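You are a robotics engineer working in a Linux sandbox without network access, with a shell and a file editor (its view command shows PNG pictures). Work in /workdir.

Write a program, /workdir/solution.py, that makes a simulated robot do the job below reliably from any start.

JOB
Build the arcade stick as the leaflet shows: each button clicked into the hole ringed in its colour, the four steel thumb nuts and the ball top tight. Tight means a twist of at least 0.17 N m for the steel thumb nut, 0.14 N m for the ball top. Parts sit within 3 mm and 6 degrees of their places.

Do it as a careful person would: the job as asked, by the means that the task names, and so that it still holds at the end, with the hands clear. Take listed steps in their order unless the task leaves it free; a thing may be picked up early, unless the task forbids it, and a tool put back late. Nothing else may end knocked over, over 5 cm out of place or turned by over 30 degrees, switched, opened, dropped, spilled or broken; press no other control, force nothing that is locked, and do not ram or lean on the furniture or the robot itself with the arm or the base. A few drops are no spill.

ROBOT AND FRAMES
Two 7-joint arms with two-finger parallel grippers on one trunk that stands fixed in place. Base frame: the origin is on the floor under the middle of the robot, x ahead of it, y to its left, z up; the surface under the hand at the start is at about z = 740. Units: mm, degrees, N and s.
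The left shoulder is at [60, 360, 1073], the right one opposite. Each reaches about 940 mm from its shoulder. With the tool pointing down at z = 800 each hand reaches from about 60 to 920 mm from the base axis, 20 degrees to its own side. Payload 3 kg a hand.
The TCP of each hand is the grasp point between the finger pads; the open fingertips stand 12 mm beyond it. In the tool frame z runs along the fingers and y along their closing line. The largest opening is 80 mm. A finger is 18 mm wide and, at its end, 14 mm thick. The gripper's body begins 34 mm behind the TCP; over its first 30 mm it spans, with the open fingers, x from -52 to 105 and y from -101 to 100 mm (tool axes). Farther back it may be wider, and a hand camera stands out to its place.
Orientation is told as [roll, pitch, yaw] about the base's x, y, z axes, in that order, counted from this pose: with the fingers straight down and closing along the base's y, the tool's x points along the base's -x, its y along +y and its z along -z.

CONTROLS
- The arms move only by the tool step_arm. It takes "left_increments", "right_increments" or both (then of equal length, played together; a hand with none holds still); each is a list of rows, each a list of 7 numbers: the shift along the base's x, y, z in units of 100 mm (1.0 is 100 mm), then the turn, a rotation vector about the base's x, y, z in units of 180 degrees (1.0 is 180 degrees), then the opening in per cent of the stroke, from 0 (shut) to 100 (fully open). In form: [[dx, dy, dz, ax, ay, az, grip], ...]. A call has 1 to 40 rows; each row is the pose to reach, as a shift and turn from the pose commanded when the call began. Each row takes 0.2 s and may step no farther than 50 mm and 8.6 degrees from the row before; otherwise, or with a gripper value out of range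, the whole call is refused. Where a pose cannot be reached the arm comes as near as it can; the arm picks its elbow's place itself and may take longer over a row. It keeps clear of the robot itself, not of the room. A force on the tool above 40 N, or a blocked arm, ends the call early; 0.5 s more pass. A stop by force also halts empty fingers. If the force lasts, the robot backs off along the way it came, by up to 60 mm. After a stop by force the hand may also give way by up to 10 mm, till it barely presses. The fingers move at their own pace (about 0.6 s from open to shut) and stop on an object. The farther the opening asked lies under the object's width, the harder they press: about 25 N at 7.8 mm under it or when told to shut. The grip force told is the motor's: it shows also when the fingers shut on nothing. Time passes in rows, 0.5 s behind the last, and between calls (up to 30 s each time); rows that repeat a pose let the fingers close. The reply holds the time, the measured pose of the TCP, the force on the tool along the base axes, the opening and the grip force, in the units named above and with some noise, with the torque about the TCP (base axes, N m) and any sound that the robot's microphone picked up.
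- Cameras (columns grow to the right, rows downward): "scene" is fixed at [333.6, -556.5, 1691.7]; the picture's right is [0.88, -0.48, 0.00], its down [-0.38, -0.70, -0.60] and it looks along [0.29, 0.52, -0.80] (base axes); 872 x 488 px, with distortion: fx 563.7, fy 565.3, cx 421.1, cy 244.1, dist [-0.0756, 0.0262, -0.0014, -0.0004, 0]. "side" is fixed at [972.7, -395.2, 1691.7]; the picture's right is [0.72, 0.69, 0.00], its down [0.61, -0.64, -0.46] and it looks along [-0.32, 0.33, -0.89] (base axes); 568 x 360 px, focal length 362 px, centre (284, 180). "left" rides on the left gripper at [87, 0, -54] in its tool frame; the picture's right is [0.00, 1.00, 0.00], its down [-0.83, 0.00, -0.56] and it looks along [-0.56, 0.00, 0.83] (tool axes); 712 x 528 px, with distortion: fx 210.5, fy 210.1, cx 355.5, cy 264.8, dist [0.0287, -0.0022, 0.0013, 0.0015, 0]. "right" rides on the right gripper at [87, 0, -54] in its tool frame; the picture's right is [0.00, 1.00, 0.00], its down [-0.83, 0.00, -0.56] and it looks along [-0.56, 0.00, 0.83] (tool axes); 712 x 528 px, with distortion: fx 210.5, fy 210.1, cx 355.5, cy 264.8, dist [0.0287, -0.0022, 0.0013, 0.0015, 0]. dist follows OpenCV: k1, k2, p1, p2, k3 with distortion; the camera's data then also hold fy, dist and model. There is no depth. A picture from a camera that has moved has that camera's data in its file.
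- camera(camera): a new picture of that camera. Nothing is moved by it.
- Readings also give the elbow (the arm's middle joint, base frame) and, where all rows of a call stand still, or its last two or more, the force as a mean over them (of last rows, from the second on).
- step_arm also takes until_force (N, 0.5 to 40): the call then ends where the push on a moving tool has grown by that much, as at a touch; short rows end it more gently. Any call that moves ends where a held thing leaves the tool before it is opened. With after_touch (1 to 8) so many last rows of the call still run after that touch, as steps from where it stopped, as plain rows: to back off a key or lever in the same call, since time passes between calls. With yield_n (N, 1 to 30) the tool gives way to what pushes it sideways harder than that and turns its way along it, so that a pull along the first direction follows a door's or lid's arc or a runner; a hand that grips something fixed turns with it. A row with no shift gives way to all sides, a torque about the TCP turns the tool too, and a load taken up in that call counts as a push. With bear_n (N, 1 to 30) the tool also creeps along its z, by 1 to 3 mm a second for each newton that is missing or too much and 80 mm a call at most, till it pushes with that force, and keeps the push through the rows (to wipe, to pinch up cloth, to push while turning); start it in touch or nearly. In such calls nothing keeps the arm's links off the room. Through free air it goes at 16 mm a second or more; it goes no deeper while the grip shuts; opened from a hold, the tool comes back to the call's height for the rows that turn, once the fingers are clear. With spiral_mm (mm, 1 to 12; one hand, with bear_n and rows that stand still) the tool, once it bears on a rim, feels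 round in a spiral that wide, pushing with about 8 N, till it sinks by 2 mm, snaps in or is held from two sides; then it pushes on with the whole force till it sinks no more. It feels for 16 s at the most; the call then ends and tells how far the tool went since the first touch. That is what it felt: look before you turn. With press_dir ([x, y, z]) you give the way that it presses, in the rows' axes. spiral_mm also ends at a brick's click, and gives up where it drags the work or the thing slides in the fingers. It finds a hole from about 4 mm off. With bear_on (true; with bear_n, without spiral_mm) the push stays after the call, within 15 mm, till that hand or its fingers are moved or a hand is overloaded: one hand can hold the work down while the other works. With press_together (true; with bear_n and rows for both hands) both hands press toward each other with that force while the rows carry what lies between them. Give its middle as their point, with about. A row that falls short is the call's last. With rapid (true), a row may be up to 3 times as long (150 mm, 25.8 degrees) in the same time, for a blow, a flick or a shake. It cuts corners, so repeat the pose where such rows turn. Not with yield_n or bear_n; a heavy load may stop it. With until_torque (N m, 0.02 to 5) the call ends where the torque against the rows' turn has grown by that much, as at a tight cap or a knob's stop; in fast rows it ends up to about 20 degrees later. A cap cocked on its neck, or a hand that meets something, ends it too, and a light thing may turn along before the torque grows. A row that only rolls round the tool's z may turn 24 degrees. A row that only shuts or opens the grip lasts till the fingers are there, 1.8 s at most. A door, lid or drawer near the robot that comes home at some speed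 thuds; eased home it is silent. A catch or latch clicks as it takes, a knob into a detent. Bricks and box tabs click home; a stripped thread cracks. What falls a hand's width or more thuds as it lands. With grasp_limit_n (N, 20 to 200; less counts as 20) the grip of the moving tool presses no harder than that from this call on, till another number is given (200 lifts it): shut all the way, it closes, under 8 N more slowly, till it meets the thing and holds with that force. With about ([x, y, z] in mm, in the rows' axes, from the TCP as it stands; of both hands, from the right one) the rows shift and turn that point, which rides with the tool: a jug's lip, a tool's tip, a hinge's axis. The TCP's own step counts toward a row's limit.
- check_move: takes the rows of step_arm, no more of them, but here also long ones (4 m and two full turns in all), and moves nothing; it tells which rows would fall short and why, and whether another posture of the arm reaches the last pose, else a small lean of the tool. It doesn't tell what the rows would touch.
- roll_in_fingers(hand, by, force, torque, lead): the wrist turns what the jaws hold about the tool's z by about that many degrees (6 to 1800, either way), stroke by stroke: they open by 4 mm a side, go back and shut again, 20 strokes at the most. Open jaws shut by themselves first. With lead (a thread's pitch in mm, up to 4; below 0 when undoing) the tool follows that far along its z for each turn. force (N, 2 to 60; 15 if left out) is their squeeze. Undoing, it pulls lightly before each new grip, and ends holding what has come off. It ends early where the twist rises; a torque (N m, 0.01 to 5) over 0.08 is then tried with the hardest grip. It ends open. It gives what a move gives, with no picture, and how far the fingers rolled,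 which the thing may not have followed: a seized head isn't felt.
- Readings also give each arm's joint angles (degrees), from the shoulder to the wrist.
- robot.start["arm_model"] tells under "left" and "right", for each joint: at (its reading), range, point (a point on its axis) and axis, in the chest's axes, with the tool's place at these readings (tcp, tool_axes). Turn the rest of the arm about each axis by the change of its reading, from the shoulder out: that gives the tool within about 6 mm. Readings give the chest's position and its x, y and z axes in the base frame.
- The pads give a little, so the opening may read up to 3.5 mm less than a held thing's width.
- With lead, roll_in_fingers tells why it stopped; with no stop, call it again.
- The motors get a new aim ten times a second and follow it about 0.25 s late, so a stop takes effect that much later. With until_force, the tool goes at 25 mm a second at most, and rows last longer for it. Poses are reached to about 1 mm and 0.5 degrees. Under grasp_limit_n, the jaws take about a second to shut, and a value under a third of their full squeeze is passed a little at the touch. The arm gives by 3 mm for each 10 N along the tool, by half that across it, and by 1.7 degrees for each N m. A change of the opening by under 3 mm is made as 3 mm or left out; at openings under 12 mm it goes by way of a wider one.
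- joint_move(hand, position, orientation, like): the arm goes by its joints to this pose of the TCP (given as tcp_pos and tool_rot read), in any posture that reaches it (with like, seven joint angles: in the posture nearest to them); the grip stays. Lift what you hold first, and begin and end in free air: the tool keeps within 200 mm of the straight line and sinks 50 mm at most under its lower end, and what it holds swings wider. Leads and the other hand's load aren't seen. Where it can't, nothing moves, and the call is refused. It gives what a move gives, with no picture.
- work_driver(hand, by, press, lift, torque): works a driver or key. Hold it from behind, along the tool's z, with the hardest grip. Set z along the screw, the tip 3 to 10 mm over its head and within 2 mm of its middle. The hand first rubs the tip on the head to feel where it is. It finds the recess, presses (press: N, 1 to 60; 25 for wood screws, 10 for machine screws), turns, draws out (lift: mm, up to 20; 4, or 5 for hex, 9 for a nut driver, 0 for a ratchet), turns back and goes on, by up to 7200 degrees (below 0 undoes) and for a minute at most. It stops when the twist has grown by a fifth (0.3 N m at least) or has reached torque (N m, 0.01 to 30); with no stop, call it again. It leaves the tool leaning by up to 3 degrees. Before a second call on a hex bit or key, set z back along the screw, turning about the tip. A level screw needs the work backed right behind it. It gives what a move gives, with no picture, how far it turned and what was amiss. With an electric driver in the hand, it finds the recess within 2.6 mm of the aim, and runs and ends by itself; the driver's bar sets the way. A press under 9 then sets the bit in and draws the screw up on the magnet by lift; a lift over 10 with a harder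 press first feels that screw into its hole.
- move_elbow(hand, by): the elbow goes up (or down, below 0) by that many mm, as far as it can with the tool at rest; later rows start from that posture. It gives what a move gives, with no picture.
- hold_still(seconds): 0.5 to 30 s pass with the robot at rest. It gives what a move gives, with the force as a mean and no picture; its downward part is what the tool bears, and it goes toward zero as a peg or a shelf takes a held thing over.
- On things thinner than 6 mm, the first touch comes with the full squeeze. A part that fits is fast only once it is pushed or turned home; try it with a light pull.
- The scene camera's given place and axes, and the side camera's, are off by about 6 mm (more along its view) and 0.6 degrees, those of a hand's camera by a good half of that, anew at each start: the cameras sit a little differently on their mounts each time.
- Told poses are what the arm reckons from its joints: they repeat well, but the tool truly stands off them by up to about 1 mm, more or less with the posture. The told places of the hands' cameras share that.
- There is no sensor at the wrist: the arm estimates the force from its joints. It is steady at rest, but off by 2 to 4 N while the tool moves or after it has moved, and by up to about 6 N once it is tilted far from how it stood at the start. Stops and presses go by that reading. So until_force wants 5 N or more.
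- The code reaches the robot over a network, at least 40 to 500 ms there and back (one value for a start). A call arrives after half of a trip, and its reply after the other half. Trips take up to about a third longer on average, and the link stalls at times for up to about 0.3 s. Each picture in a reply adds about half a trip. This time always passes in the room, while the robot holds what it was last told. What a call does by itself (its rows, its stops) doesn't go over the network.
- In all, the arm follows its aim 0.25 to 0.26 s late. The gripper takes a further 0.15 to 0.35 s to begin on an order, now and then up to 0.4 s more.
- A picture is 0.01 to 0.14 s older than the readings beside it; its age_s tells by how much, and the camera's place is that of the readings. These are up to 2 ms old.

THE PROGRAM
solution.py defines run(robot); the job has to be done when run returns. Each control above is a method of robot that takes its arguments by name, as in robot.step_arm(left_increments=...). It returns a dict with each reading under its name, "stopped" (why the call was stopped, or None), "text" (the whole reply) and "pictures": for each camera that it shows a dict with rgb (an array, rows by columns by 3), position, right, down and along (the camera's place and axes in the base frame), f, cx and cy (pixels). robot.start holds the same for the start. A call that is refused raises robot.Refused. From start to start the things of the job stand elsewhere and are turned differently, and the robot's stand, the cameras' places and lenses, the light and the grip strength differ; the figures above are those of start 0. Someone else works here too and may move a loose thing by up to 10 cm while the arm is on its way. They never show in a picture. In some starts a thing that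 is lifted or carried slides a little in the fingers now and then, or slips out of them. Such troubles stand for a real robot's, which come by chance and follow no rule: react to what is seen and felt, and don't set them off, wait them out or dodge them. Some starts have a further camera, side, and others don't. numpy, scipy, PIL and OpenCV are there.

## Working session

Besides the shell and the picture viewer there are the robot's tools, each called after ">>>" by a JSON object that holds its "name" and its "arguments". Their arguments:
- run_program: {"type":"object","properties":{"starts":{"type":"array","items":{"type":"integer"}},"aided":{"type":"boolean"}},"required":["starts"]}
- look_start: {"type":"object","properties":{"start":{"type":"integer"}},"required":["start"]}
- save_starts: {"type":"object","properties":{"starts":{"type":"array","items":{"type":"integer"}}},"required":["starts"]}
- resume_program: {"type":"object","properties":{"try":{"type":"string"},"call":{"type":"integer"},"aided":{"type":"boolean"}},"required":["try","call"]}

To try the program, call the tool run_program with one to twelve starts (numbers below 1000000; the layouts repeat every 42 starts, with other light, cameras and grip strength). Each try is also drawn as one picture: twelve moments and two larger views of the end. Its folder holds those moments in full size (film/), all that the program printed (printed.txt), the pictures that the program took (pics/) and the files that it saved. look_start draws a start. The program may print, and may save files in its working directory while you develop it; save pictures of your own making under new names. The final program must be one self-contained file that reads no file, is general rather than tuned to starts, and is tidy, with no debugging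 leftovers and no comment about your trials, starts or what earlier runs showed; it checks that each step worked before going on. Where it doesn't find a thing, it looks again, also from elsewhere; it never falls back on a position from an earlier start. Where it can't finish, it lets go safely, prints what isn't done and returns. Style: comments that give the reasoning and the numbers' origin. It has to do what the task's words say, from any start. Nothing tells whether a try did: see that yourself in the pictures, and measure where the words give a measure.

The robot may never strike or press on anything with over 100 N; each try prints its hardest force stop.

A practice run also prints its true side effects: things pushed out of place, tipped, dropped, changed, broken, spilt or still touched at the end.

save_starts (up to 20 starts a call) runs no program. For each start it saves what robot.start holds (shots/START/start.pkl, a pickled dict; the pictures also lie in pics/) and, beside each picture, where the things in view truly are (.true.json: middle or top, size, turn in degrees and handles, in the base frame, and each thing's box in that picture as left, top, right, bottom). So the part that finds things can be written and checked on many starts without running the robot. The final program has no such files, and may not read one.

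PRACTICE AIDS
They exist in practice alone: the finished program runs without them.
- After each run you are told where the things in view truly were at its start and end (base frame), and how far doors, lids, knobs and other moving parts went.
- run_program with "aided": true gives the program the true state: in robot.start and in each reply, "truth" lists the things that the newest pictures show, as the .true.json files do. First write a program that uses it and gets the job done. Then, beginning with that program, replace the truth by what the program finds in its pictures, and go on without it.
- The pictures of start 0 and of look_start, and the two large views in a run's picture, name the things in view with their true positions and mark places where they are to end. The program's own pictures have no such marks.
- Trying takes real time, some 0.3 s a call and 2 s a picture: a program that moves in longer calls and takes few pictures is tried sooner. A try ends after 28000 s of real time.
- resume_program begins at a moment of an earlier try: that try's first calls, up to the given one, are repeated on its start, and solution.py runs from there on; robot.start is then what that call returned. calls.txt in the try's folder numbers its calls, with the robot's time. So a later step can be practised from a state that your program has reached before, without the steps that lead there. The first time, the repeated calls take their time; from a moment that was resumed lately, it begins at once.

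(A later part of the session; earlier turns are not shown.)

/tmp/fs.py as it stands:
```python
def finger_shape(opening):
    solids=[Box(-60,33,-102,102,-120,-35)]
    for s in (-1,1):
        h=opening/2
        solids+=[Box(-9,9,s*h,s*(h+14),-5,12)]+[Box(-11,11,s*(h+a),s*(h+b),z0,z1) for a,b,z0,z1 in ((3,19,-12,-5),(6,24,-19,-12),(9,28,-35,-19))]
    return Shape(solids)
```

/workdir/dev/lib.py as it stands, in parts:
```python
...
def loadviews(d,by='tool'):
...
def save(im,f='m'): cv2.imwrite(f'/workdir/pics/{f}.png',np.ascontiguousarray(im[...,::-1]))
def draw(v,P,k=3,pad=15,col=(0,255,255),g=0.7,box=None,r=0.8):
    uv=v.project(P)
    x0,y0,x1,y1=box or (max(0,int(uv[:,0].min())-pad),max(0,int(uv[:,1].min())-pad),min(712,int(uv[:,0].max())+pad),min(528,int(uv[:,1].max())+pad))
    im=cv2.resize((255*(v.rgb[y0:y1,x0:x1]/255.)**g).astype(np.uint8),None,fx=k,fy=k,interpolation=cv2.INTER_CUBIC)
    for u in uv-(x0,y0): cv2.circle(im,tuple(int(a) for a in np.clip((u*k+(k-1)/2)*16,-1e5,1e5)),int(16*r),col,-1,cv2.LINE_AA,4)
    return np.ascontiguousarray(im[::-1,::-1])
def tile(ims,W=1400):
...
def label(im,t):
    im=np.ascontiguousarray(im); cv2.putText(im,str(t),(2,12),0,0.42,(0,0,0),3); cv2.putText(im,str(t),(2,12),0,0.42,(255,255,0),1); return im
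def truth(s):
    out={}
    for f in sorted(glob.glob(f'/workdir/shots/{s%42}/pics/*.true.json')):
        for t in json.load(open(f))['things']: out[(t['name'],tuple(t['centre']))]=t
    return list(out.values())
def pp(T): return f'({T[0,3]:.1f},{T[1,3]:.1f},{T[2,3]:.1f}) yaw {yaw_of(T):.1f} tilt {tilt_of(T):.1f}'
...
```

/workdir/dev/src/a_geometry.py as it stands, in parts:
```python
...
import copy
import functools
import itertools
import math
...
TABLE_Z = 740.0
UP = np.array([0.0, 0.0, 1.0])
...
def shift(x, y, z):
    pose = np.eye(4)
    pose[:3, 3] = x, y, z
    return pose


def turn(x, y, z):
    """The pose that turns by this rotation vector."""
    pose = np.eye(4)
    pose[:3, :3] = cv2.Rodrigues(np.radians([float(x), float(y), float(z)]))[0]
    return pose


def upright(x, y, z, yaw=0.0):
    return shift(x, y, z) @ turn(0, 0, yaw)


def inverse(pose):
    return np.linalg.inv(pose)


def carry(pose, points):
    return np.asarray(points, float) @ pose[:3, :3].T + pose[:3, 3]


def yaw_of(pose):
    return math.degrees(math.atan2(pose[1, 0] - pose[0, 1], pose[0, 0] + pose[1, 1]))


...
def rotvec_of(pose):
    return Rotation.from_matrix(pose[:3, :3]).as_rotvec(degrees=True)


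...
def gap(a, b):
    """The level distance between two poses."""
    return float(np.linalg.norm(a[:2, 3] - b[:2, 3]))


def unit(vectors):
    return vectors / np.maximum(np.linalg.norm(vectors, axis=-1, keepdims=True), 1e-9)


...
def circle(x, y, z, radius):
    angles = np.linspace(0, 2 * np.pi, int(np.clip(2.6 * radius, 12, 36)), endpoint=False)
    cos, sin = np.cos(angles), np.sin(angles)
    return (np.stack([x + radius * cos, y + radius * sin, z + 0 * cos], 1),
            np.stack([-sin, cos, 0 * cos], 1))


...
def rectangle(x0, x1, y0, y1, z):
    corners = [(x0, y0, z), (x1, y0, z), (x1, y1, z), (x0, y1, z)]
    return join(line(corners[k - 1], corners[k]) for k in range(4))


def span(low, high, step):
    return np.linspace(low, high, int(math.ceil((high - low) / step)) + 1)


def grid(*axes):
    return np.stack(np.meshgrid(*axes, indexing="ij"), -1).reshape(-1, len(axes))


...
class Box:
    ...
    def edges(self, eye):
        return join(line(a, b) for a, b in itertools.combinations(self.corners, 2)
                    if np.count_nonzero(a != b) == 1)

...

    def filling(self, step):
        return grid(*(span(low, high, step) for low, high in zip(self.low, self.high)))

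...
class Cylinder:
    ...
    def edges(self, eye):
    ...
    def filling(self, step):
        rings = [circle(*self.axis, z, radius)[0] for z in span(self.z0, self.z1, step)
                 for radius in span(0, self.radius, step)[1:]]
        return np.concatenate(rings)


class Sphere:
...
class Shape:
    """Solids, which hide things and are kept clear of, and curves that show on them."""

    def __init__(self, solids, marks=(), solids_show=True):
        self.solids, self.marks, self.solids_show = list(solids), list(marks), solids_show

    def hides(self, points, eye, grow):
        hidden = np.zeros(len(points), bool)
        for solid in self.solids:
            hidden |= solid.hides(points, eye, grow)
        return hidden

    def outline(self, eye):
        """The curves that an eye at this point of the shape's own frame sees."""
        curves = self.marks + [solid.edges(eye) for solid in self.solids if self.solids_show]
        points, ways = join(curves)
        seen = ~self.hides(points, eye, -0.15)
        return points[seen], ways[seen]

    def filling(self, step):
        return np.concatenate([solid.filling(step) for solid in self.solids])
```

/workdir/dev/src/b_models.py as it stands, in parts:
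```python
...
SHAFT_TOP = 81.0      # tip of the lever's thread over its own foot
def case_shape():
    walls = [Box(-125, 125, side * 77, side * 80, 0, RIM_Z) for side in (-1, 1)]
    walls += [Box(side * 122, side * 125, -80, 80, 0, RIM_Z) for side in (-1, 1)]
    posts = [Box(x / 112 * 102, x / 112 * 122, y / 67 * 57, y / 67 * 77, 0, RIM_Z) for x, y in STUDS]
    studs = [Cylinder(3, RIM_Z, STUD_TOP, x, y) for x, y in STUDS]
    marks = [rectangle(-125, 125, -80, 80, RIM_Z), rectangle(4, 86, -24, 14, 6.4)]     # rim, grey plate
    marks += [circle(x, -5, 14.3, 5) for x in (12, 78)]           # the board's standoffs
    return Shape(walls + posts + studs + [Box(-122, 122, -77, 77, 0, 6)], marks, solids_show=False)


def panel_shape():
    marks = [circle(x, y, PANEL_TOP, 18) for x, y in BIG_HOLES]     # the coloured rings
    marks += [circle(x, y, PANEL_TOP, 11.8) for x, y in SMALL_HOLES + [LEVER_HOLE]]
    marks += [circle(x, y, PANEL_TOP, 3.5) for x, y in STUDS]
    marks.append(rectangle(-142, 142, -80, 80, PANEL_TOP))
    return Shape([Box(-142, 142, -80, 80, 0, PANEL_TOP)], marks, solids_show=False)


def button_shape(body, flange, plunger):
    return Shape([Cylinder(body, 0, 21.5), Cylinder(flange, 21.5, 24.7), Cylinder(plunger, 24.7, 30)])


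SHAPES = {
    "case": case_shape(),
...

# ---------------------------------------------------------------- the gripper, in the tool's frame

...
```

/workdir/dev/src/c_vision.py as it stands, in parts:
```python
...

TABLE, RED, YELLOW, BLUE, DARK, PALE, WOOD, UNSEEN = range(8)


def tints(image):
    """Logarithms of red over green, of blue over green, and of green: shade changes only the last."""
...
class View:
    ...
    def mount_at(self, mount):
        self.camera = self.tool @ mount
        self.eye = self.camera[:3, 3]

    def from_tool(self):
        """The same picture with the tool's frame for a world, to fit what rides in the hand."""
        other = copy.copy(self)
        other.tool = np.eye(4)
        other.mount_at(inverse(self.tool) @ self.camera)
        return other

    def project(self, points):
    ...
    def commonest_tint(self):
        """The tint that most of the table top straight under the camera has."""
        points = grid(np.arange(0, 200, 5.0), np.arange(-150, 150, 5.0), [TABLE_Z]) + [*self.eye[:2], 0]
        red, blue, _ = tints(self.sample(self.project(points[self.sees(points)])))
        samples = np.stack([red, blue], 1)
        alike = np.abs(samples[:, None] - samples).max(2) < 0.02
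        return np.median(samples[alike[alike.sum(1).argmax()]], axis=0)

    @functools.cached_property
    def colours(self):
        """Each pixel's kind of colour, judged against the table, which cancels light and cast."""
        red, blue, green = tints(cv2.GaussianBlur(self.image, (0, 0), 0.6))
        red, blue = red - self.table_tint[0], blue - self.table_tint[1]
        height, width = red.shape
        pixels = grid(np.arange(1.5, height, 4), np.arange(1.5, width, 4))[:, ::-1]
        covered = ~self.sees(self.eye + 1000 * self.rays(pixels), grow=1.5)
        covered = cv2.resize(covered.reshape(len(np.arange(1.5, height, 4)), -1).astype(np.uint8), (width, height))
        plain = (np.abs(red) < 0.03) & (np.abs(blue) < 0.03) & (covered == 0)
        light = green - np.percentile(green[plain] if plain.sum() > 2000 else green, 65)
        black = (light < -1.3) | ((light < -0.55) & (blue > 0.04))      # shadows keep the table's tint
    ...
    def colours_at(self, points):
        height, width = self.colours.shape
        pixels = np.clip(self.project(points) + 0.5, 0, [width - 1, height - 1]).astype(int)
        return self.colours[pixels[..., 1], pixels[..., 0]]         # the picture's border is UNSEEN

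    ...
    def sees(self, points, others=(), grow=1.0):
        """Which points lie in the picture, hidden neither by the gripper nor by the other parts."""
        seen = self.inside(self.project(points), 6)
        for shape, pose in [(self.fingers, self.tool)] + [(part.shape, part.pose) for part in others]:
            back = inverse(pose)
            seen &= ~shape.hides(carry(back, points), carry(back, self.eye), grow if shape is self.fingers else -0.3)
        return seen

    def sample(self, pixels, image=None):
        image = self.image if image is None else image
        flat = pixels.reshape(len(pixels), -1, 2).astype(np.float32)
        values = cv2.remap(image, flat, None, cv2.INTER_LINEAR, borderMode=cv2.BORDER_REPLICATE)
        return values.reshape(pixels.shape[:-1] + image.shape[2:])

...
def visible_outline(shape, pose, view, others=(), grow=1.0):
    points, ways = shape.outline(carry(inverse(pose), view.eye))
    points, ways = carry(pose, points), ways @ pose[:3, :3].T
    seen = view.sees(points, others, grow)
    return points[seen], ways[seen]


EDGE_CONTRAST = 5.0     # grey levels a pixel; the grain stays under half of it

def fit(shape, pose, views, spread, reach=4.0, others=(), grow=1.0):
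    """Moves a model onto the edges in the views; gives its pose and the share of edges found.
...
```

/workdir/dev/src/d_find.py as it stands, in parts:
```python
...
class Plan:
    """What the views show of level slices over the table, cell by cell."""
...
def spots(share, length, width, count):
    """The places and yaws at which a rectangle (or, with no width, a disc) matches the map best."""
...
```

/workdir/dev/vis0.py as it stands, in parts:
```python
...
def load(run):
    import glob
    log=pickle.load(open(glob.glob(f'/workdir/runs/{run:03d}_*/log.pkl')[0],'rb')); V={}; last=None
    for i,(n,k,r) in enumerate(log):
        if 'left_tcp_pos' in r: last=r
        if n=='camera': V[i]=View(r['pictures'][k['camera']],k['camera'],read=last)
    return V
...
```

View /workdir/pics/m.png

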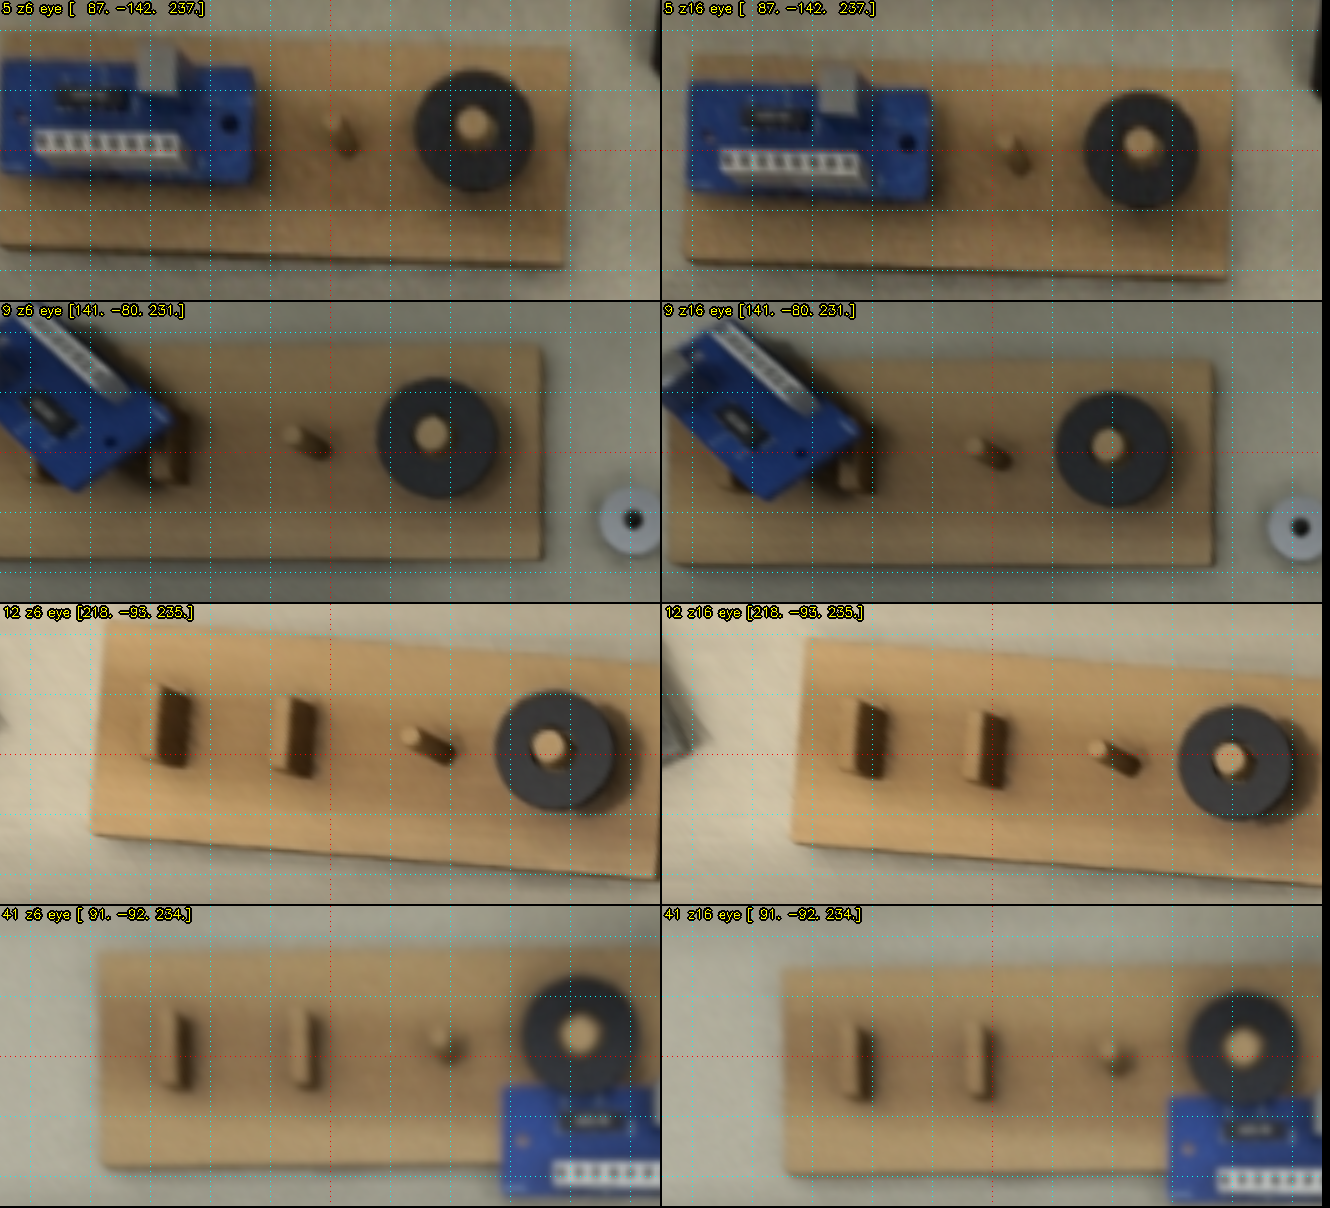

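```bash
cd /workdir/dev && python3 - <<'E'
s=open('src/b_models.py').read()
a=s.index('SHAPES = {'); b=s.index('# ---------------------------------------------------------------- the gripper')
s=s[:a]+'''def tray_shape():
    """The wooden tray; its rails and pegs are taken as four ridges, so either end may be which."""
    ridges = [Box(side * x0, side * x1, -12, 12, 6, top) for side in (-1, 1) for x0, x1, top in ((19, 27, 15), (58, 69, 15))]
    return Shape([Box(-95, 95, -35, 35, 0, 6)] + ridges, [rectangle(-95, 95, -35, 35, 6)], solids_show=False)


def board_shape():
    """The circuit board with its USB socket and its long connector."""
    solids = [Box(-40, 40, -18, 18, 0, 1.7), Box(10, 22, 1, 17, 1.7, 11.7), Box(-22, 22, -16, -9, 1.7, 10.7)]
    marks = [rectangle(-40, 40, -18, 18, 1.7), circle(-33, 0, 1.7, 1.9), circle(33, 0, 1.7, 2.9)]
    return Shape(solids, marks, solids_show=False)


def lever_shape():
    solids = [Box(-28, 28, -28, 28, 0, 25.5), Cylinder(10.5, 25.5, 33), Cylinder(4.5, 33, 73), Cylinder(3, 73, SHAFT_TOP)]
    return Shape(solids, [rectangle(-28, 28, -28, 28, 25.5)], solids_show=solids[2:])


TABLE, RED, YELLOW, BLUE, DARK, PALE, WOOD, UNSEEN = range(8)       # kinds of colour in a picture


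@dataclasses.dataclass(eq=False)
class Kind:
    name: str
    count: int
    shape: Shape
    colours: tuple      # what its pixels look like; the first is the commonest
    size: tuple         # length and width seen from above; no width for a round thing
    levels: tuple       # heights over its foot that its body fills
    feet: tuple = (0,)  # heights over the table at which it may be found


def button_kind(name, colour):
    return Kind(name + " button", 2, button_shape(14.5, 16.5, 12), (colour,), (31, 0), (10, 23))


CASE = Kind("case", 1, case_shape(), (DARK, PALE), (250, 160), (4, 44))
PANEL = Kind("panel", 1, panel_shape(), (PALE, DARK), (284, 160), (4,), feet=(26,))
TRAY = Kind("tray", 1, tray_shape(), (WOOD, DARK, BLUE), (190, 70), (6,))
BOARD = Kind("board", 1, board_shape(), (BLUE, PALE, DARK), (80, 36), (2,), feet=(2, 9, 16))
LEVER = Kind("lever", 1, lever_shape(), (PALE, DARK), (56, 56), (10, 25))
NUT = Kind("thumb nut", 4, Shape([Cylinder(8, 0, 3.5), Cylinder(11, 3.5, 12.7)], [circle(0, 0, 12.7, 2.8)]),
           (PALE, DARK), (22, 0), (7, 12))
SLEEVE = Kind("sleeve", 1, Shape([Cylinder(6.75, 0, 35)], [circle(0, 0, 35, 4.8)]), (DARK,), (13.5, 0), (10, 30),
              feet=(0, 6))
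WASHER = Kind("washer", 1, Shape([Cylinder(19, 0, 2)], [circle(0, 0, 2, 7.3)]), (DARK,), (38, 0), (2,), feet=(16, 6, 0))
BALL = Kind("ball top", 1, Shape([Sphere(17.5, 16)]), (RED,), (35, 0), (16,))
SMALL_BUTTON = Kind("black button", 2, button_shape(11.5, 13.5, 9.5), (DARK,), (25, 0), (10, 23))
BUTTONS = {colour: button_kind(name, colour)
           for name, colour in (("red", RED), ("yellow", YELLOW), ("blue", BLUE), ("white", PALE))}
KINDS = [CASE, PANEL, TRAY, BOARD, LEVER, *BUTTONS.values(), SMALL_BUTTON, BALL, NUT, SLEEVE, WASHER]


@dataclasses.dataclass(eq=False)
class Part:
    kind: Kind
    pose: np.ndarray
    score: float = 1.0

    @property
    def shape(self):
        return self.kind.shape


'''+s[b:]
open('src/b_models.py','w').write(s)
s=open('src/a_geometry.py').read()
s=s.replace('import functools\n','import dataclasses\nimport functools\n')
s=s.replace('''    """Solids, which hide things and are kept clear of, and curves that show on them."""

    def __init__(self, solids, marks=(), solids_show=True):
        self.solids, self.marks, self.solids_show = list(solids), list(marks), solids_show
''','''    """Solids, which hide things and are kept clear of, and the curves that pictures show of them:
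    the marks, and the edges of those solids that are drawn (all, unless told otherwise)."""

    def __init__(self, solids, marks=(), drawn=None):
        self.solids, self.marks = list(solids), list(marks)
        self.drawn = self.solids if drawn is None else drawn
''').replace("for solid in self.solids if self.solids_show]","for solid in self.drawn]")
s=s.replace('''    def filling(self, step):
        return np.concatenate([solid.filling(step) for solid in self.solids])''','''    @functools.cached_property
    def cloud(self):
        """Points all through the solids, close enough that no finger fits between them."""
        return np.concatenate([solid.filling(4.0) for solid in self.solids])''')
open('src/a_geometry.py','w').write(s)
s=open('src/b_models.py').read()
s=s.replace('solids_show=False','drawn=[]').replace('solids_show=solids','drawn=solids')
open('src/b_models.py','w').write(s)
s=open('src/c_vision.py').read()
s=s.replace('TABLE, RED, YELLOW, BLUE, DARK, PALE, WOOD, UNSEEN = range(8)\n\n\n','')
s=s.replace('''EDGE_CONTRAST = 5.0''','''def slide(shape, pose, views, reach, others=()):
    """Tries level shifts of a model up to reach (mm) and takes the one with most edges under it."""
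    shifts = grid(span(-reach, reach, 1.2), span(-reach, reach, 1.2), [0.0])
    merit = -1e-3 * np.linalg.norm(shifts, axis=1)
    for view in views:
        points, ways = visible_outline(shape, pose, view, others)
        if len(points):
            normals, pixels = view.normals(points, ways)[1], view.project(points + shifts[:, None])
            contrast = np.linalg.norm(view.sample(pixels + 0.7 * normals) - view.sample(pixels - 0.7 * normals), axis=2)
            merit += (contrast / (contrast + 20)).sum(1)
    return shift(*shifts[merit.argmax()]) @ pose


EDGE_CONTRAST = 5.0''')
open('src/c_vision.py','w').write(s)
E
cat >> src/d_find.py <<'E'


def best_views(views, pose, count=3):
    """The views that see a place from nearest by."""
    middle = pose[None, :3, 3] + 10 * UP
    ranked = sorted((view for view in views if view.sees(middle, grow=4)[0]),
                    key=lambda view: np.linalg.norm(view.eye - middle) + gap(view.camera, pose))
    return ranked[:count]


def colour_match(part, view):
    """How well the part's colour fills its outline in a view and ends there, from 0 to 1."""
    solids = part.shape.solids[:1] if part.kind.size[1] else part.shape.solids
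    points = carry(part.pose, np.concatenate([solid.edges(carry(inverse(part.pose), view.eye))[0] for solid in solids]))
    outside = np.ones(view.colours.shape, np.uint8)
    cv2.fillConvexPoly(outside, cv2.convexHull(np.round(16 * view.project(points)).astype(np.int32)), 0, shift=4)
    body = view.colours[(cv2.dilate(outside, np.ones((3, 3))) == 0) & (view.colours != UNSEEN)]
    away = cv2.distanceTransform(outside, cv2.DIST_L2, 3)
    around = view.colours[(away > 2) & (away < 5) & (view.colours != UNSEEN)]
    if len(body) < 12 or len(around) < 12:
        return 0.0
    main = part.kind.colours[0]
    filled = min(np.isin(body, part.kind.colours).mean(), 2.5 * np.mean(body == main))
    return float(filled * (1 - 0.6 * np.mean(around == main)))


def board_way_round(pose, views):
    """The board or its half turn, whichever has the white connector where the views show it."""
    def merit(candidate):
        connector = carry(candidate, grid(span(-20, 8, 4), [-12.5], [10.7]))
        bare = carry(candidate, grid(span(-20, 4, 4), [12.5], [1.7]))
        return sum(np.isin(view.colours_at(connector), (PALE, TABLE)).mean()
                   + np.isin(view.colours_at(bare), (BLUE, DARK)).mean() for view in views)
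    return max((pose, pose @ turn(0, 0, 180)), key=merit)


def examine(kind, pose, views, reach=6.0, others=()):
    """Fits a kind of part near a pose, and scores how much it looks like one."""
    views = best_views(views, pose)
    if not views:
        return Part(kind, pose, 0.0)
    tilts = kind in (BOARD, WASHER) and len(views) > 1      # these two may lie askew on the tray
    spread = (reach, reach, 8, 15, 15) if tilts else (reach, reach, 0.5, 0.1, 0.1)
    spread += (8 if kind.size[1] else 0,)
    pose = slide(kind.shape, pose, views, reach, others)
    if kind.size[1] or tilts:
        pose, _ = fit(kind.shape, pose, views, spread, 8, others)
    if kind is BOARD:
        pose = board_way_round(pose, views)
    pose, found = fit(kind.shape, pose, views, spread, 3, others)
    part = Part(kind, pose)
    part.score = found * float(np.median([colour_match(part, view) for view in views]))
    return part


def guesses(kind, plan, extra):
    """Poses at which the plan has the colours and size of this kind of part."""
    for foot in kind.feet:
        levels = [foot + level for level in kind.levels]
        share = np.minimum(plan.share(kind.colours, levels), 3 * plan.share(kind.colours[:1], levels[-1:]))
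        for x, y, yaw in spots(share, *kind.size, kind.count + extra):
            pose = upright(x, y, TABLE_Z + foot, yaw)
            if kind is BOARD:
                yield from (pose @ turn(0, slope, 0) for slope in (0, -18, 18))
            else:
                yield pose
                if kind in (CASE, PANEL):
                    yield pose @ turn(0, 0, 180)


def overlaps(part, other):
    """Whether two findings claim the same place. Only the tray carries things; the board may cover the washer."""
    if TRAY in (part.kind, other.kind) or {part.kind, other.kind} == {BOARD, WASHER}:
        return False
    for inner, outer in ((part, other), (other, part)):
        x, y, _ = np.abs(carry(inverse(outer.pose), inner.pose[:3, 3]))
        length, width = outer.kind.size
        if (x < length / 2 and y < width / 2) if width else math.hypot(x, y) < length / 2 + 3:
            return True
    return False


GOOD_SCORE = 0.5


def find_parts(views, kinds, known=()):
    """The best findings of these kinds, no more than the kit has, clear of the known parts."""
    plan, findings = Plan(views), []
    for kind in kinds:
        for pose in guesses(kind, plan, extra=2 if kind.size[1] else 6):
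            if not any(overlaps(Part(kind, pose), other) for other in known):
                findings.append(examine(kind, pose, views))
    parts = []
    for part in sorted(findings, key=lambda part: -part.score):
        room = sum(other.kind is part.kind for other in [*known, *parts]) < part.kind.count
        if room and part.score > GOOD_SCORE and not any(overlaps(part, other) for other in parts):
            parts.append(part)
    find_parts.all = findings
    return parts
E
cat > t_find.py <<'E'
import sys; sys.path.insert(0,'/workdir/dev')
from lib import *
MM=pickle.load(open('/tmp/mount2.pkl','rb')); ims=[]
for s in map(int,sys.argv[1:]):
    V,M=loadviews(f'/workdir/runs/025_start{s}','cam')
    for v in V: v.mount_at(MM['cam',s,v.hand])
    V=V[:6]+V[10:14]
    t=time.time(); parts=find_parts(V,KINDS); print('start',s,round(time.time()-t,1),'s')
    tr=truth(s)
    for k in KINDS:
        ps=[p for p in parts if p.kind is k]; rej=sorted([p for p in find_parts.all if p.kind is k and not any(gap(p.pose,q.pose)<12 for q in ps)],key=lambda p:-p.score)
        def err(p):
            d=[np.linalg.norm(carry(p.pose,[0,0,6 if k is BOARD else 0])[:2]-t['centre'][:2]) for t in tr]; return f'{min(d):.1f}' if min(d)<12 else '-'
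        print('  ',k.name,'MISSING' if len(ps)<k.count else '',*[f'{p.score:.2f}(e{err(p)})' for p in ps],'| next',*[f'{p.score:.2f}@{p.pose[0,3]:.0f},{p.pose[1,3]:.0f}' for p in rej[:1]],pp(ps[0].pose) if ps and k in (BOARD,WASHER) else '',[(t['yaw'],t['tilt']) for t in tr if 'board' in t['name']] if k is BOARD else '',end=';')
    print()
E
python3 t_find.py 4 5 7 9 10 12 13 41
```

```text
start 4 9.6 s
   case MISSING | next 0.23@595,101  ;   panel  0.79(e0.4) | next 0.12@931,141  ;   tray  0.57(e-) | next 0.42@750,-8  ;   board  0.78(e0.9) | next 0.34@714,637 (747.5,-72.2,749.3) yaw -157.4 tilt 22.3 [(-159.0, 22)];   lever  0.61(e1.3) | next 0.12@583,71  ;   red button MISSING | next 0.47@776,-175  ;   yellow button MISSING 0.58(e1.0) | next 0.40@567,-249  ;   blue button MISSING | next 0.35@606,-149  ;   white button MISSING | next 0.35@789,-242  ;   black button MISSING 0.52(e-) | next 0.32@701,-214  ;   ball top MISSING | next 0.44@673,-159  ;   thumb nut MISSING | next 0.49@362,-121  ;   sleeve MISSING | next 0.32@512,-171  ;   washer MISSING | next 0.34@837,14  ;
start 5 9.6 s
   case MISSING | next 0.24@858,-661  ;   panel  0.57(e0.9) | next 0.19@917,32  ;   tray  0.58(e-) | next 0.30@793,-62  ;   board  0.71(e1.2) | next 0.46@808,24 (794.8,18.8,755.4) yaw -92.0 tilt 0.1 [(-92.0, 0)];   lever MISSING | next 0.49@746,184  ;   red button  0.58(e1.4) 0.58(e0.9) | next 0.32@799,-219  ;   yellow button MISSING 0.59(e-) | next 0.48@422,-116  ;   blue button MISSING 0.51(e0.3) | next 0.48@607,-250  ;   white button MISSING | next 0.48@719,-293  ;   black button MISSING 0.50(e-) | next 0.48@566,-417  ;   ball top  0.56(e-) | next 0.54@934,-345  ;   thumb nut  0.70(e0.7) 0.64(e1.2) 0.62(e0.6) 0.57(e0.7) | next 0.20@1084,-369  ;   sleeve MISSING | next 0.27@766,515  ;   washer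 MISSING | next 0.46@791,-92  ;
start 7 10.4 s
   case MISSING | next 0.22@595,-100  ;   panel  0.55(e1.5) | next 0.12@524,-660  ;   tray  0.59(e-) | next 0.36@733,-208  ;   board  0.56(e3.5) | next 0.36@708,385 (747.1,-266.4,752.9) yaw -93.5 tilt 6.8 [(-88.0, 2)];   lever  0.53(e1.7) | next 0.11@827,618  ;   red button MISSING 0.53(e0.4) | next 0.48@451,-204  ;   yellow button  0.57(e-) 0.54(e0.1) | next 0.15@427,-277  ;   blue button MISSING 0.56(e0.7) | next 0.48@381,-144  ;   white button MISSING | next 0.50@362,-443  ;   black button MISSING | next 0.45@691,-335  ;   ball top  0.56(e-) | next 0.46@586,-317  ;   thumb nut MISSING 0.67(e0.6) 0.59(e0.4) 0.54(e0.9) | next 0.48@878,-429  ;   sleeve  0.61(e1.2) | next 0.35@890,-655  ;   washer MISSING | next 0.40@757,617  ;
start 9 9.8 s
   case MISSING | next 0.35@596,101  ;   panel  0.59(e1.8) | next 0.06@914,-421  ;   tray  0.54(e-) | next 0.30@738,88  ;   board  0.59(e3.0) | next 0.41@719,637 (750.7,94.0,755.5) yaw 52.4 tilt 20.5 [(52.0, 20)];   lever MISSING | next 0.47@738,210  ;   red button MISSING 0.57(e0.6) | next 0.34@650,-66  ;   yellow button MISSING | next 0.41@436,-71  ;   blue button MISSING 0.55(e1.3) | next 0.46@522,-265  ;   white button MISSING | next 0.46@702,-205  ;   black button MISSING | next 0.43@602,-238  ;   ball top  0.68(e-) | next 0.49@791,-318  ;   thumb nut MISSING 0.61(e0.4) 0.56(e1.3) 0.51(e1.2) | next 0.48@712,-90  ;   sleeve MISSING | next 0.47@642,269  ;   washer MISSING | next 0.46@737,-29  ;
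start 10 10.5 s
   case MISSING | next 0.25@586,-90  ;   panel  0.85(e1.1) | next 0.12@913,-177  ;   tray MISSING | next 0.46@736,-45  ;   board MISSING | next 0.41@550,656  [(93.0, 21)];   lever  0.56(e2.2) | next 0.14@574,-57  ;   red button  0.57(e0.5) 0.52(e1.8) | next 0.28@692,-308  ;   yellow button  0.53(e1.2) 0.51(e-) | next 0.16@348,-146  ;   blue button MISSING | next 0.50@432,-10  ;   white button MISSING | next 0.47@603,-192  ;   black button MISSING | next 0.45@863,-309  ;   ball top  0.57(e-) | next 0.53@474,-400  ;   thumb nut  0.66(e1.4) 0.62(e1.3) 0.58(e2.3) 0.58(e1.3) | next 0.20@1021,-108  ;   sleeve  0.70(e2.0) | next 0.25@883,-550  ;   washer MISSING | next 0.45@1058,-93  ;
start 12 10.6 s
   case MISSING | next 0.19@598,99  ;   panel  0.73(e1.2) | next 0.14@930,153  ;   tray MISSING | next 0.46@741,72  ;   board  0.80(e0.9) | next 0.36@711,629 (723.9,-103.2,739.1) yaw -98.0 tilt 1.3 [(-97.0, 0)];   lever MISSING | next 0.46@752,248  ;   red button MISSING | next 0.40@748,-243  ;   yellow button MISSING | next 0.46@447,141  ;   blue button MISSING | next 0.38@442,-15  ;   white button MISSING | next 0.36@499,-83  ;   black button MISSING | next 0.32@652,-197  ;   ball top MISSING | next 0.41@433,-191  ;   thumb nut MISSING 0.56(e0.2) 0.51(e1.2) | next 0.36@520,649  ;   sleeve MISSING | next 0.25@859,224  ;   washer MISSING | next 0.35@660,-662  ;
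start 13 10.6 s
   case  0.61(e-) | next 0.22@820,-615  ;   panel  0.82(e1.0) | next 0.14@951,146  ;   tray  0.55(e-) | next 0.35@737,-50  ;   board  0.65(e2.9) | next 0.40@711,559 (741.4,-127.6,755.4) yaw -73.7 tilt 9.0 [(-70.0, 4)];   lever MISSING | next 0.18@582,22  ;   red button  0.56(e1.3) 0.53(e0.5) | next 0.23@632,-257  ;   yellow button MISSING 0.57(e1.3) | next 0.47@462,-345  ;   blue button MISSING | next 0.48@438,-15  ;   white button MISSING 0.51(e0.4) | next 0.39@461,-242  ;   black button MISSING | next 0.46@690,-306  ;   ball top  0.54(e-) | next 0.51@450,-93  ;   thumb nut  0.70(e0.4) 0.70(e1.1) 0.68(e0.3) 0.66(e1.2) | next 0.35@726,502  ;   sleeve  0.71(e1.4) | next 0.22@705,526  ;   washer  0.54(e0.7) | next 0.37@694,-657 (741.1,-86.3,756.5) yaw -0.0 tilt 2.8 ;
start 41 10.3 s
   case MISSING | next 0.23@594,1  ;   panel  0.77(e0.5) | next 0.14@874,-108  ;   tray  0.53(e-) | next 0.25@749,-9  ;   board  0.82(e1.5) | next 0.38@552,659 (718.8,-135.1,746.0) yaw -90.2 tilt 0.7 [(-91.0, 0)];   lever MISSING | next 0.45@753,153  ;   red button MISSING | next 0.49@710,-218  ;   yellow button MISSING | next 0.46@443,-189  ;   blue button MISSING | next 0.49@377,-289  ;   white button MISSING | next 0.48@645,-349  ;   black button MISSING | next 0.42@371,-226  ;   ball top  0.53(e-) | next 0.46@711,-219  ;   thumb nut MISSING 0.68(e0.3) 0.55(e0.4) 0.52(e0.6) | next 0.40@624,-423  ;   sleeve MISSING | next 0.47@609,-260  ;   washer MISSING | next 0.32@831,-106  ;
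```

```bash
cd /workdir/dev && cat >> src/d_find.py <<'E'


def calibrate(views, case_pose):
    """The true place of a hand's camera in the tool's frame; its told place is several mm off.

    The case lies level, which gives the camera's tilt. The finger pads then give its place.
    """
    mount = inverse(views[0].tool) @ views[0].camera
    for reach in (10, 4):
        pads, _ = fit(pad_shape, np.eye(4), [view.from_tool() for view in views], (6, 6, 6, 0, 0, 1), reach, grow=-9)
        mount, tilts = inverse(pads) @ mount, []
        for view in views:
            view.mount_at(mount)
            if gap(view.camera, case_pose) < 170:
                pose = slide(CASE.shape, case_pose, [view], 8)
                pose, found = fit(CASE.shape, pose, [view], (5, 5, 5, 1, 1, 3), 6)
                if found > 0.8:
                    tilts.append(np.degrees(np.cross(pose[:3, 2], UP)) @ view.tool[:3, :3])
        if tilts:
            mount = turn(*np.mean(tilts, axis=0)) @ mount
    for view in views:
        view.mount_at(mount)
    calibrate.tilts = tilts
    return mount
E
python3 - <<'E'
s=open('/workdir/dev/src/d_find.py').read()
s=s.replace('''    pose, found = fit(kind.shape, pose, views, spread, 3, others)
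    part = Part(kind, pose)
    part.score = found * float(np.median([colour_match(part, view) for view in views]))
    return part''','''    part = Part(kind, fit(kind.shape, pose, views, spread, 3, others)[0])
    # The arm's own errors keep the views from agreeing to a pixel, so each is scored with some slack.
    edges = [fit(kind.shape, part.pose, [view], (0.7, 0.7, 0.7, 0.3, 0.3, 0.3), 2, others)[1] for view in views]
    colours = [colour_match(part, view) for view in views]
    part.score = float(np.median(edges) * np.median(colours))
    part.why = np.median(edges), np.median(colours)
    return part''')
open('/workdir/dev/src/d_find.py','w').write(s)
E
cat > t_find.py <<'E'
import sys; sys.path.insert(0,'/workdir/dev')
from lib import *
MM=pickle.load(open('/tmp/mount2.pkl','rb')); ims=[]
C=pickle.load(open('/tmp/case.pkl','rb'))
for s in map(int,sys.argv[1:]):
    V,M=loadviews(f'/workdir/runs/025_start{s}','cam')
    for h in ('right','left'):
        m=calibrate([v for v in V if v.hand==h],upright(*C[s][:2,3],740,yaw_of(C[s]))); E=MM['cam',s,h]@inverse(m); print(h,len(calibrate.tilts),np.std(calibrate.tilts,0)[:2],E[:3,3],rotvec_of(E),end=' ')
    V=V[:6]+V[7:8]+V[10:14]
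    t=time.time(); parts=find_parts(V,KINDS); print('\nstart',s,round(time.time()-t,1),'s')
    tr=truth(s)
    for k in KINDS:
        ps=[p for p in parts if p.kind is k]; rej=sorted([p for p in find_parts.all if p.kind is k and not any(gap(p.pose,q.pose)<12 for q in ps)],key=lambda p:-p.score)
        def err(p):
            d=[np.linalg.norm(carry(p.pose,[0,0,6 if k is BOARD else 0])[:2]-t['centre'][:2]) for t in tr]; return f'e{min(d):.1f}' if min(d)<12 else ''
        f=lambda p:f'{100*p.why[0]:.0f}*{100*p.why[1]:.0f}'
        print('',k.name[:6],'MISSING'*(len(ps)<k.count),*[f'{f(p)}{err(p)}' for p in ps],'|',*[f'{f(p)}' for p in rej[:1]],end=';')
    print()
E
python3 t_find.py 4 5 7 9 10 12 13 41
```

```text
right 3 [0.09 0.13] [0.01 0.64 0.12] [0.11 0.04 1.17] left 2 [0.02 0.01] [ 0.24 -0.03  0.07] [0.06 0.03 0.01] 
start 4 14.5 s
 case  92*68 | 21*76; panel  96*89e0.6 | 26*51; tray  65*96 | 48*81; board  88*100e0.6 | 54*66; lever  79*86e1.6 | 22*92; red bu  65*86e0.3 59*87e1.4 | 39*80; yellow  73*80 65*85e1.4 | 36*35; blue b MISSING 63*85e1.2 | 56*78; white  MISSING 73*69e1.3 | 38*52; black  MISSING | 56*81; ball t  61*93 | 58*92; thumb  MISSING 88*84e1.4 84*78e0.9 78*75e0.8 | 56*82; sleeve MISSING | 38*57; washer MISSING | 50*68;
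right 6 [0.16 0.11] [0.98 0.04 0.28] [0.04 0.01 0.29] left 1 [0. 0.] [ 2.15  0.42 -0.96] [-0.03 -0.09  0.59] 
start 5 12.8 s
 case MISSING | 39*69; panel  94*84e0.4 | 34*67; tray  75*91 | 50*71; board  91*100e1.3 | 61*84; lever  73*77e0.6 | 20*72; red bu  69*90e1.4 67*90e1.7 | 52*87; yellow  69*85e1.3 67*86 | 31*25; blue b  70*83e1.2 71*76e1.2 | 47*48; white  MISSING 71*85e1.1 | 72*68; black   67*84 66*84 | 39*49; ball t  75*97 | 61*94; thumb   91*81e1.2 85*86e1.0 82*90e1.2 77*91e1.2 | 39*52; sleeve MISSING | 46*79; washer  84*67e1.6 | 46*66;
right 5 [0.12 0.19] [ 0.79  0.06 -0.14] [ 0.04 -0.05  0.08] 
numpy/_core/_methods.py:222: RuntimeWarning: Degrees of freedom <= 0 for slice
  ret = _var(a, axis=axis, dtype=dtype, out=out, ddof=ddof,
numpy/_core/_methods.py:180: RuntimeWarning: invalid value encountered in divide
  arrmean = um.true_divide(arrmean, div, out=arrmean,
numpy/_core/_methods.py:214: RuntimeWarning: invalid value encountered in scalar divide
  ret = ret.dtype.type(ret / rcount)
Traceback (most recent call last):
  File "/workdir/dev/t_find.py", line 8, in <module>
    m=calibrate([v for v in V if v.hand==h],upright(*C[s][:2,3],740,yaw_of(C[s]))); E=MM['cam',s,h]@inverse(m); print(h,len(calibrate.tilts),np.std(calibrate.tilts,0)[:2],E[:3,3],rotvec_of(E),end=' ')
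                                                                                                                                             ~~~~~~~~~~~~~~~~~~~~~~~~~^^^^
IndexError: invalid index to scalar variable.
```

```bash
cd /workdir/dev && cat > /tmp/c.py <<'E'
import sys; sys.path.insert(0,'/workdir/dev')
from lib import *
import lib
C=pickle.load(open('/tmp/case.pkl','rb')); ims=[]
lib.GOOD_SCORE=0.2
s=5
V,M=loadviews(f'/workdir/runs/025_start{s}','cam')
for h in ('right','left'): m=calibrate([v for v in V if v.hand==h],upright(*C[s][:2,3],740,yaw_of(C[s])))
parts=find_parts(V[:6]+V[10:14],KINDS[4:]); seen=set()
for p in parts:
    if p.kind in seen: continue
    seen.add(p.kind)
    for v in best_views(V,p.pose,3):
        T,q=fit(p.shape,p.pose,[v],(1,1,1,.3,.3,1),2); P=visible_outline(p.shape,T,v)[0]; uv=v.project(P); k=max(2,int(190/(np.ptp(uv,axis=0).max()+12)))
        ims.append(label(draw(v,P,k,6,(255,0,255),r=0.9),f'{p.kind.name[:6]} {q:.2f} {colour_match(Part(p.kind,T),v):.2f}'))
save(tile(ims,1400))
E
python3 /tmp/c.py
```

```text
(no output)
```

View /workdir/pics/m.png

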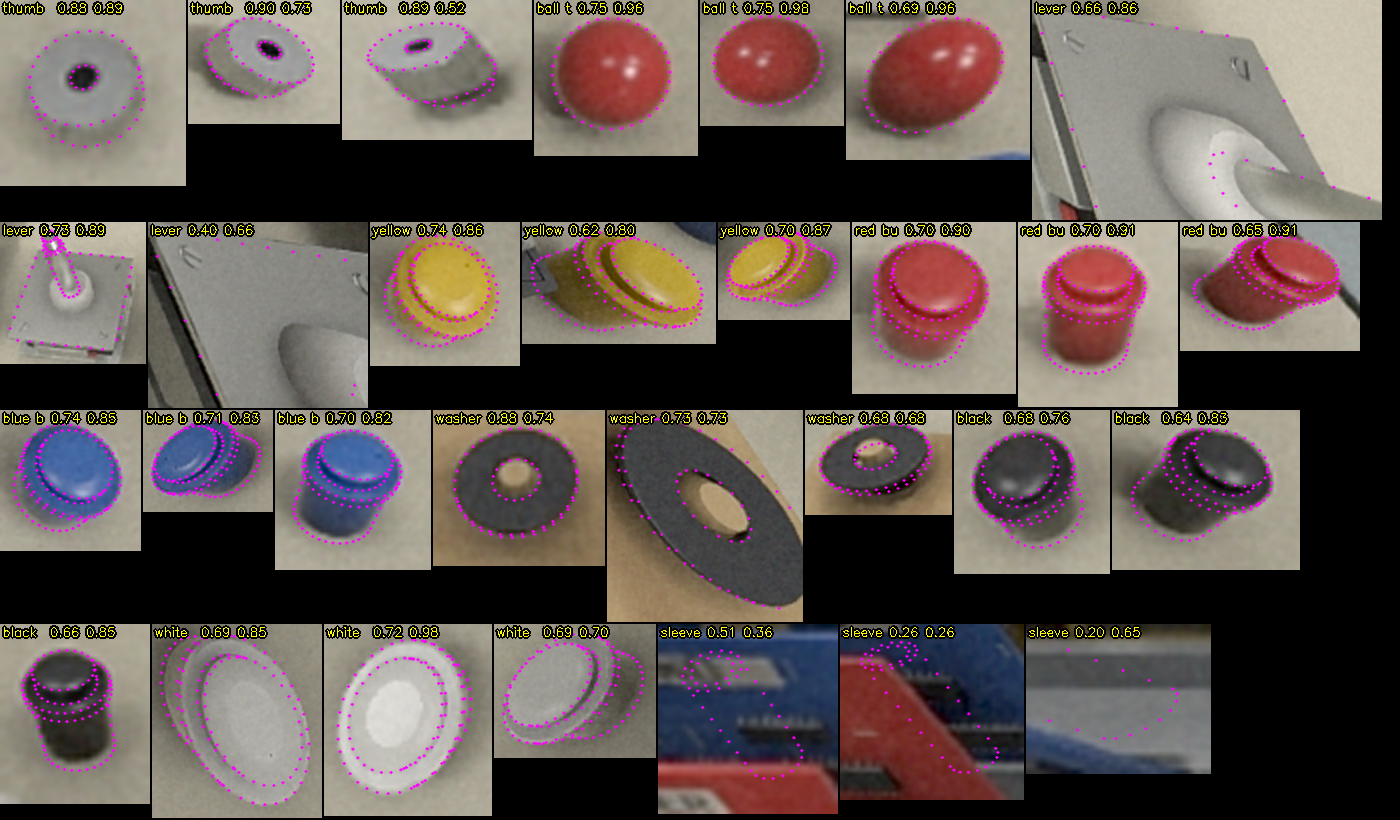

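```bash
cd /workdir/dev && cat > /tmp/c.py <<'E'
import sys; sys.path.insert(0,'/workdir/dev')
from lib import *
import lib
C=pickle.load(open('/tmp/case.pkl','rb')); ims=[]; keep=[]
for s in (4,5,7,9,10,12,13,41):
    V,M=loadviews(f'/workdir/runs/025_start{s}','cam')
    for h in ('right','left'): m=calibrate([v for v in V if v.hand==h],upright(*C[s][:2,3],740,yaw_of(C[s])))
    lib.GOOD_SCORE=0.35
    parts=find_parts(V[:6]+V[10:14],[k for k in KINDS[5:] if k not in (SLEEVE,WASHER)])
    for t in truth(s):
        if 'sleeve' in t['name'] and t['tilt']==0: parts.append(examine(SLEEVE,upright(*t['centre'][:2],t['foot_top_z'][0]),V,2))
        if 'lever' in t['name']: parts.append(examine(LEVER,upright(*t['centre'][:2],740,t['yaw']),V,2))
    for p in parts:
        for v in V:
            d=np.linalg.norm(v.eye-p.pose[:3,3]); el=math.degrees(math.asin((v.eye[2]-755)/d))
            if d<(330 if p.kind in (SLEEVE,LEVER,BALL) else 270) and v.sees(carry(p.pose,p.shape.cloud),grow=3).all():
                T,q=fit(p.shape,p.pose,[v],(1,1,.5,.1,.1,1),2)
                o=copy.copy(v); o.rgb=v.rgb; o.image=None; o.pic=None; o.__dict__.pop('colours',None); keep.append((s,p.kind.name,T,o,d,el))
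pickle.dump(keep,open('/tmp/keep.pkl','wb'))
for name in ('red button','yellow button','black button','white button','ball top','sleeve','thumb nut','lever'):
    L=sorted([k for k in keep if k[1]==name],key=lambda k:k[4]+2*k[5]); print(name,len(L))
    for s,_,T,v,d,el in L[:5]:
        v.image=v.rgb.astype(np.float32); a=unit(v.eye-T[:3,3]-15*UP); r=unit(np.cross(UP,a)); u=np.cross(a,r); H=24 if name!='lever' else 48
        x,y=np.meshgrid(np.linspace(-H,H,240)*0.85,np.linspace(H,-H,240)); P=T[:3,3]+(15 if name!='lever' else 40)*UP+x[...,None]*r+y[...,None]*u
        im=cv2.remap(v.rgb,v.project(P).astype(np.float32),None,cv2.INTER_LANCZOS4); ims.append(label(cv2.resize((255*(im/255)**0.7).astype(np.uint8),(190,224)),f'{s} d{d:.0f} el{el:.0f}'))
save(tile(ims,1930))
E
python3 /tmp/c.py
```

```text
red button 18
yellow button 13
black button 14
white button 15
ball top 17
sleeve 23
thumb nut 37
lever 21
```

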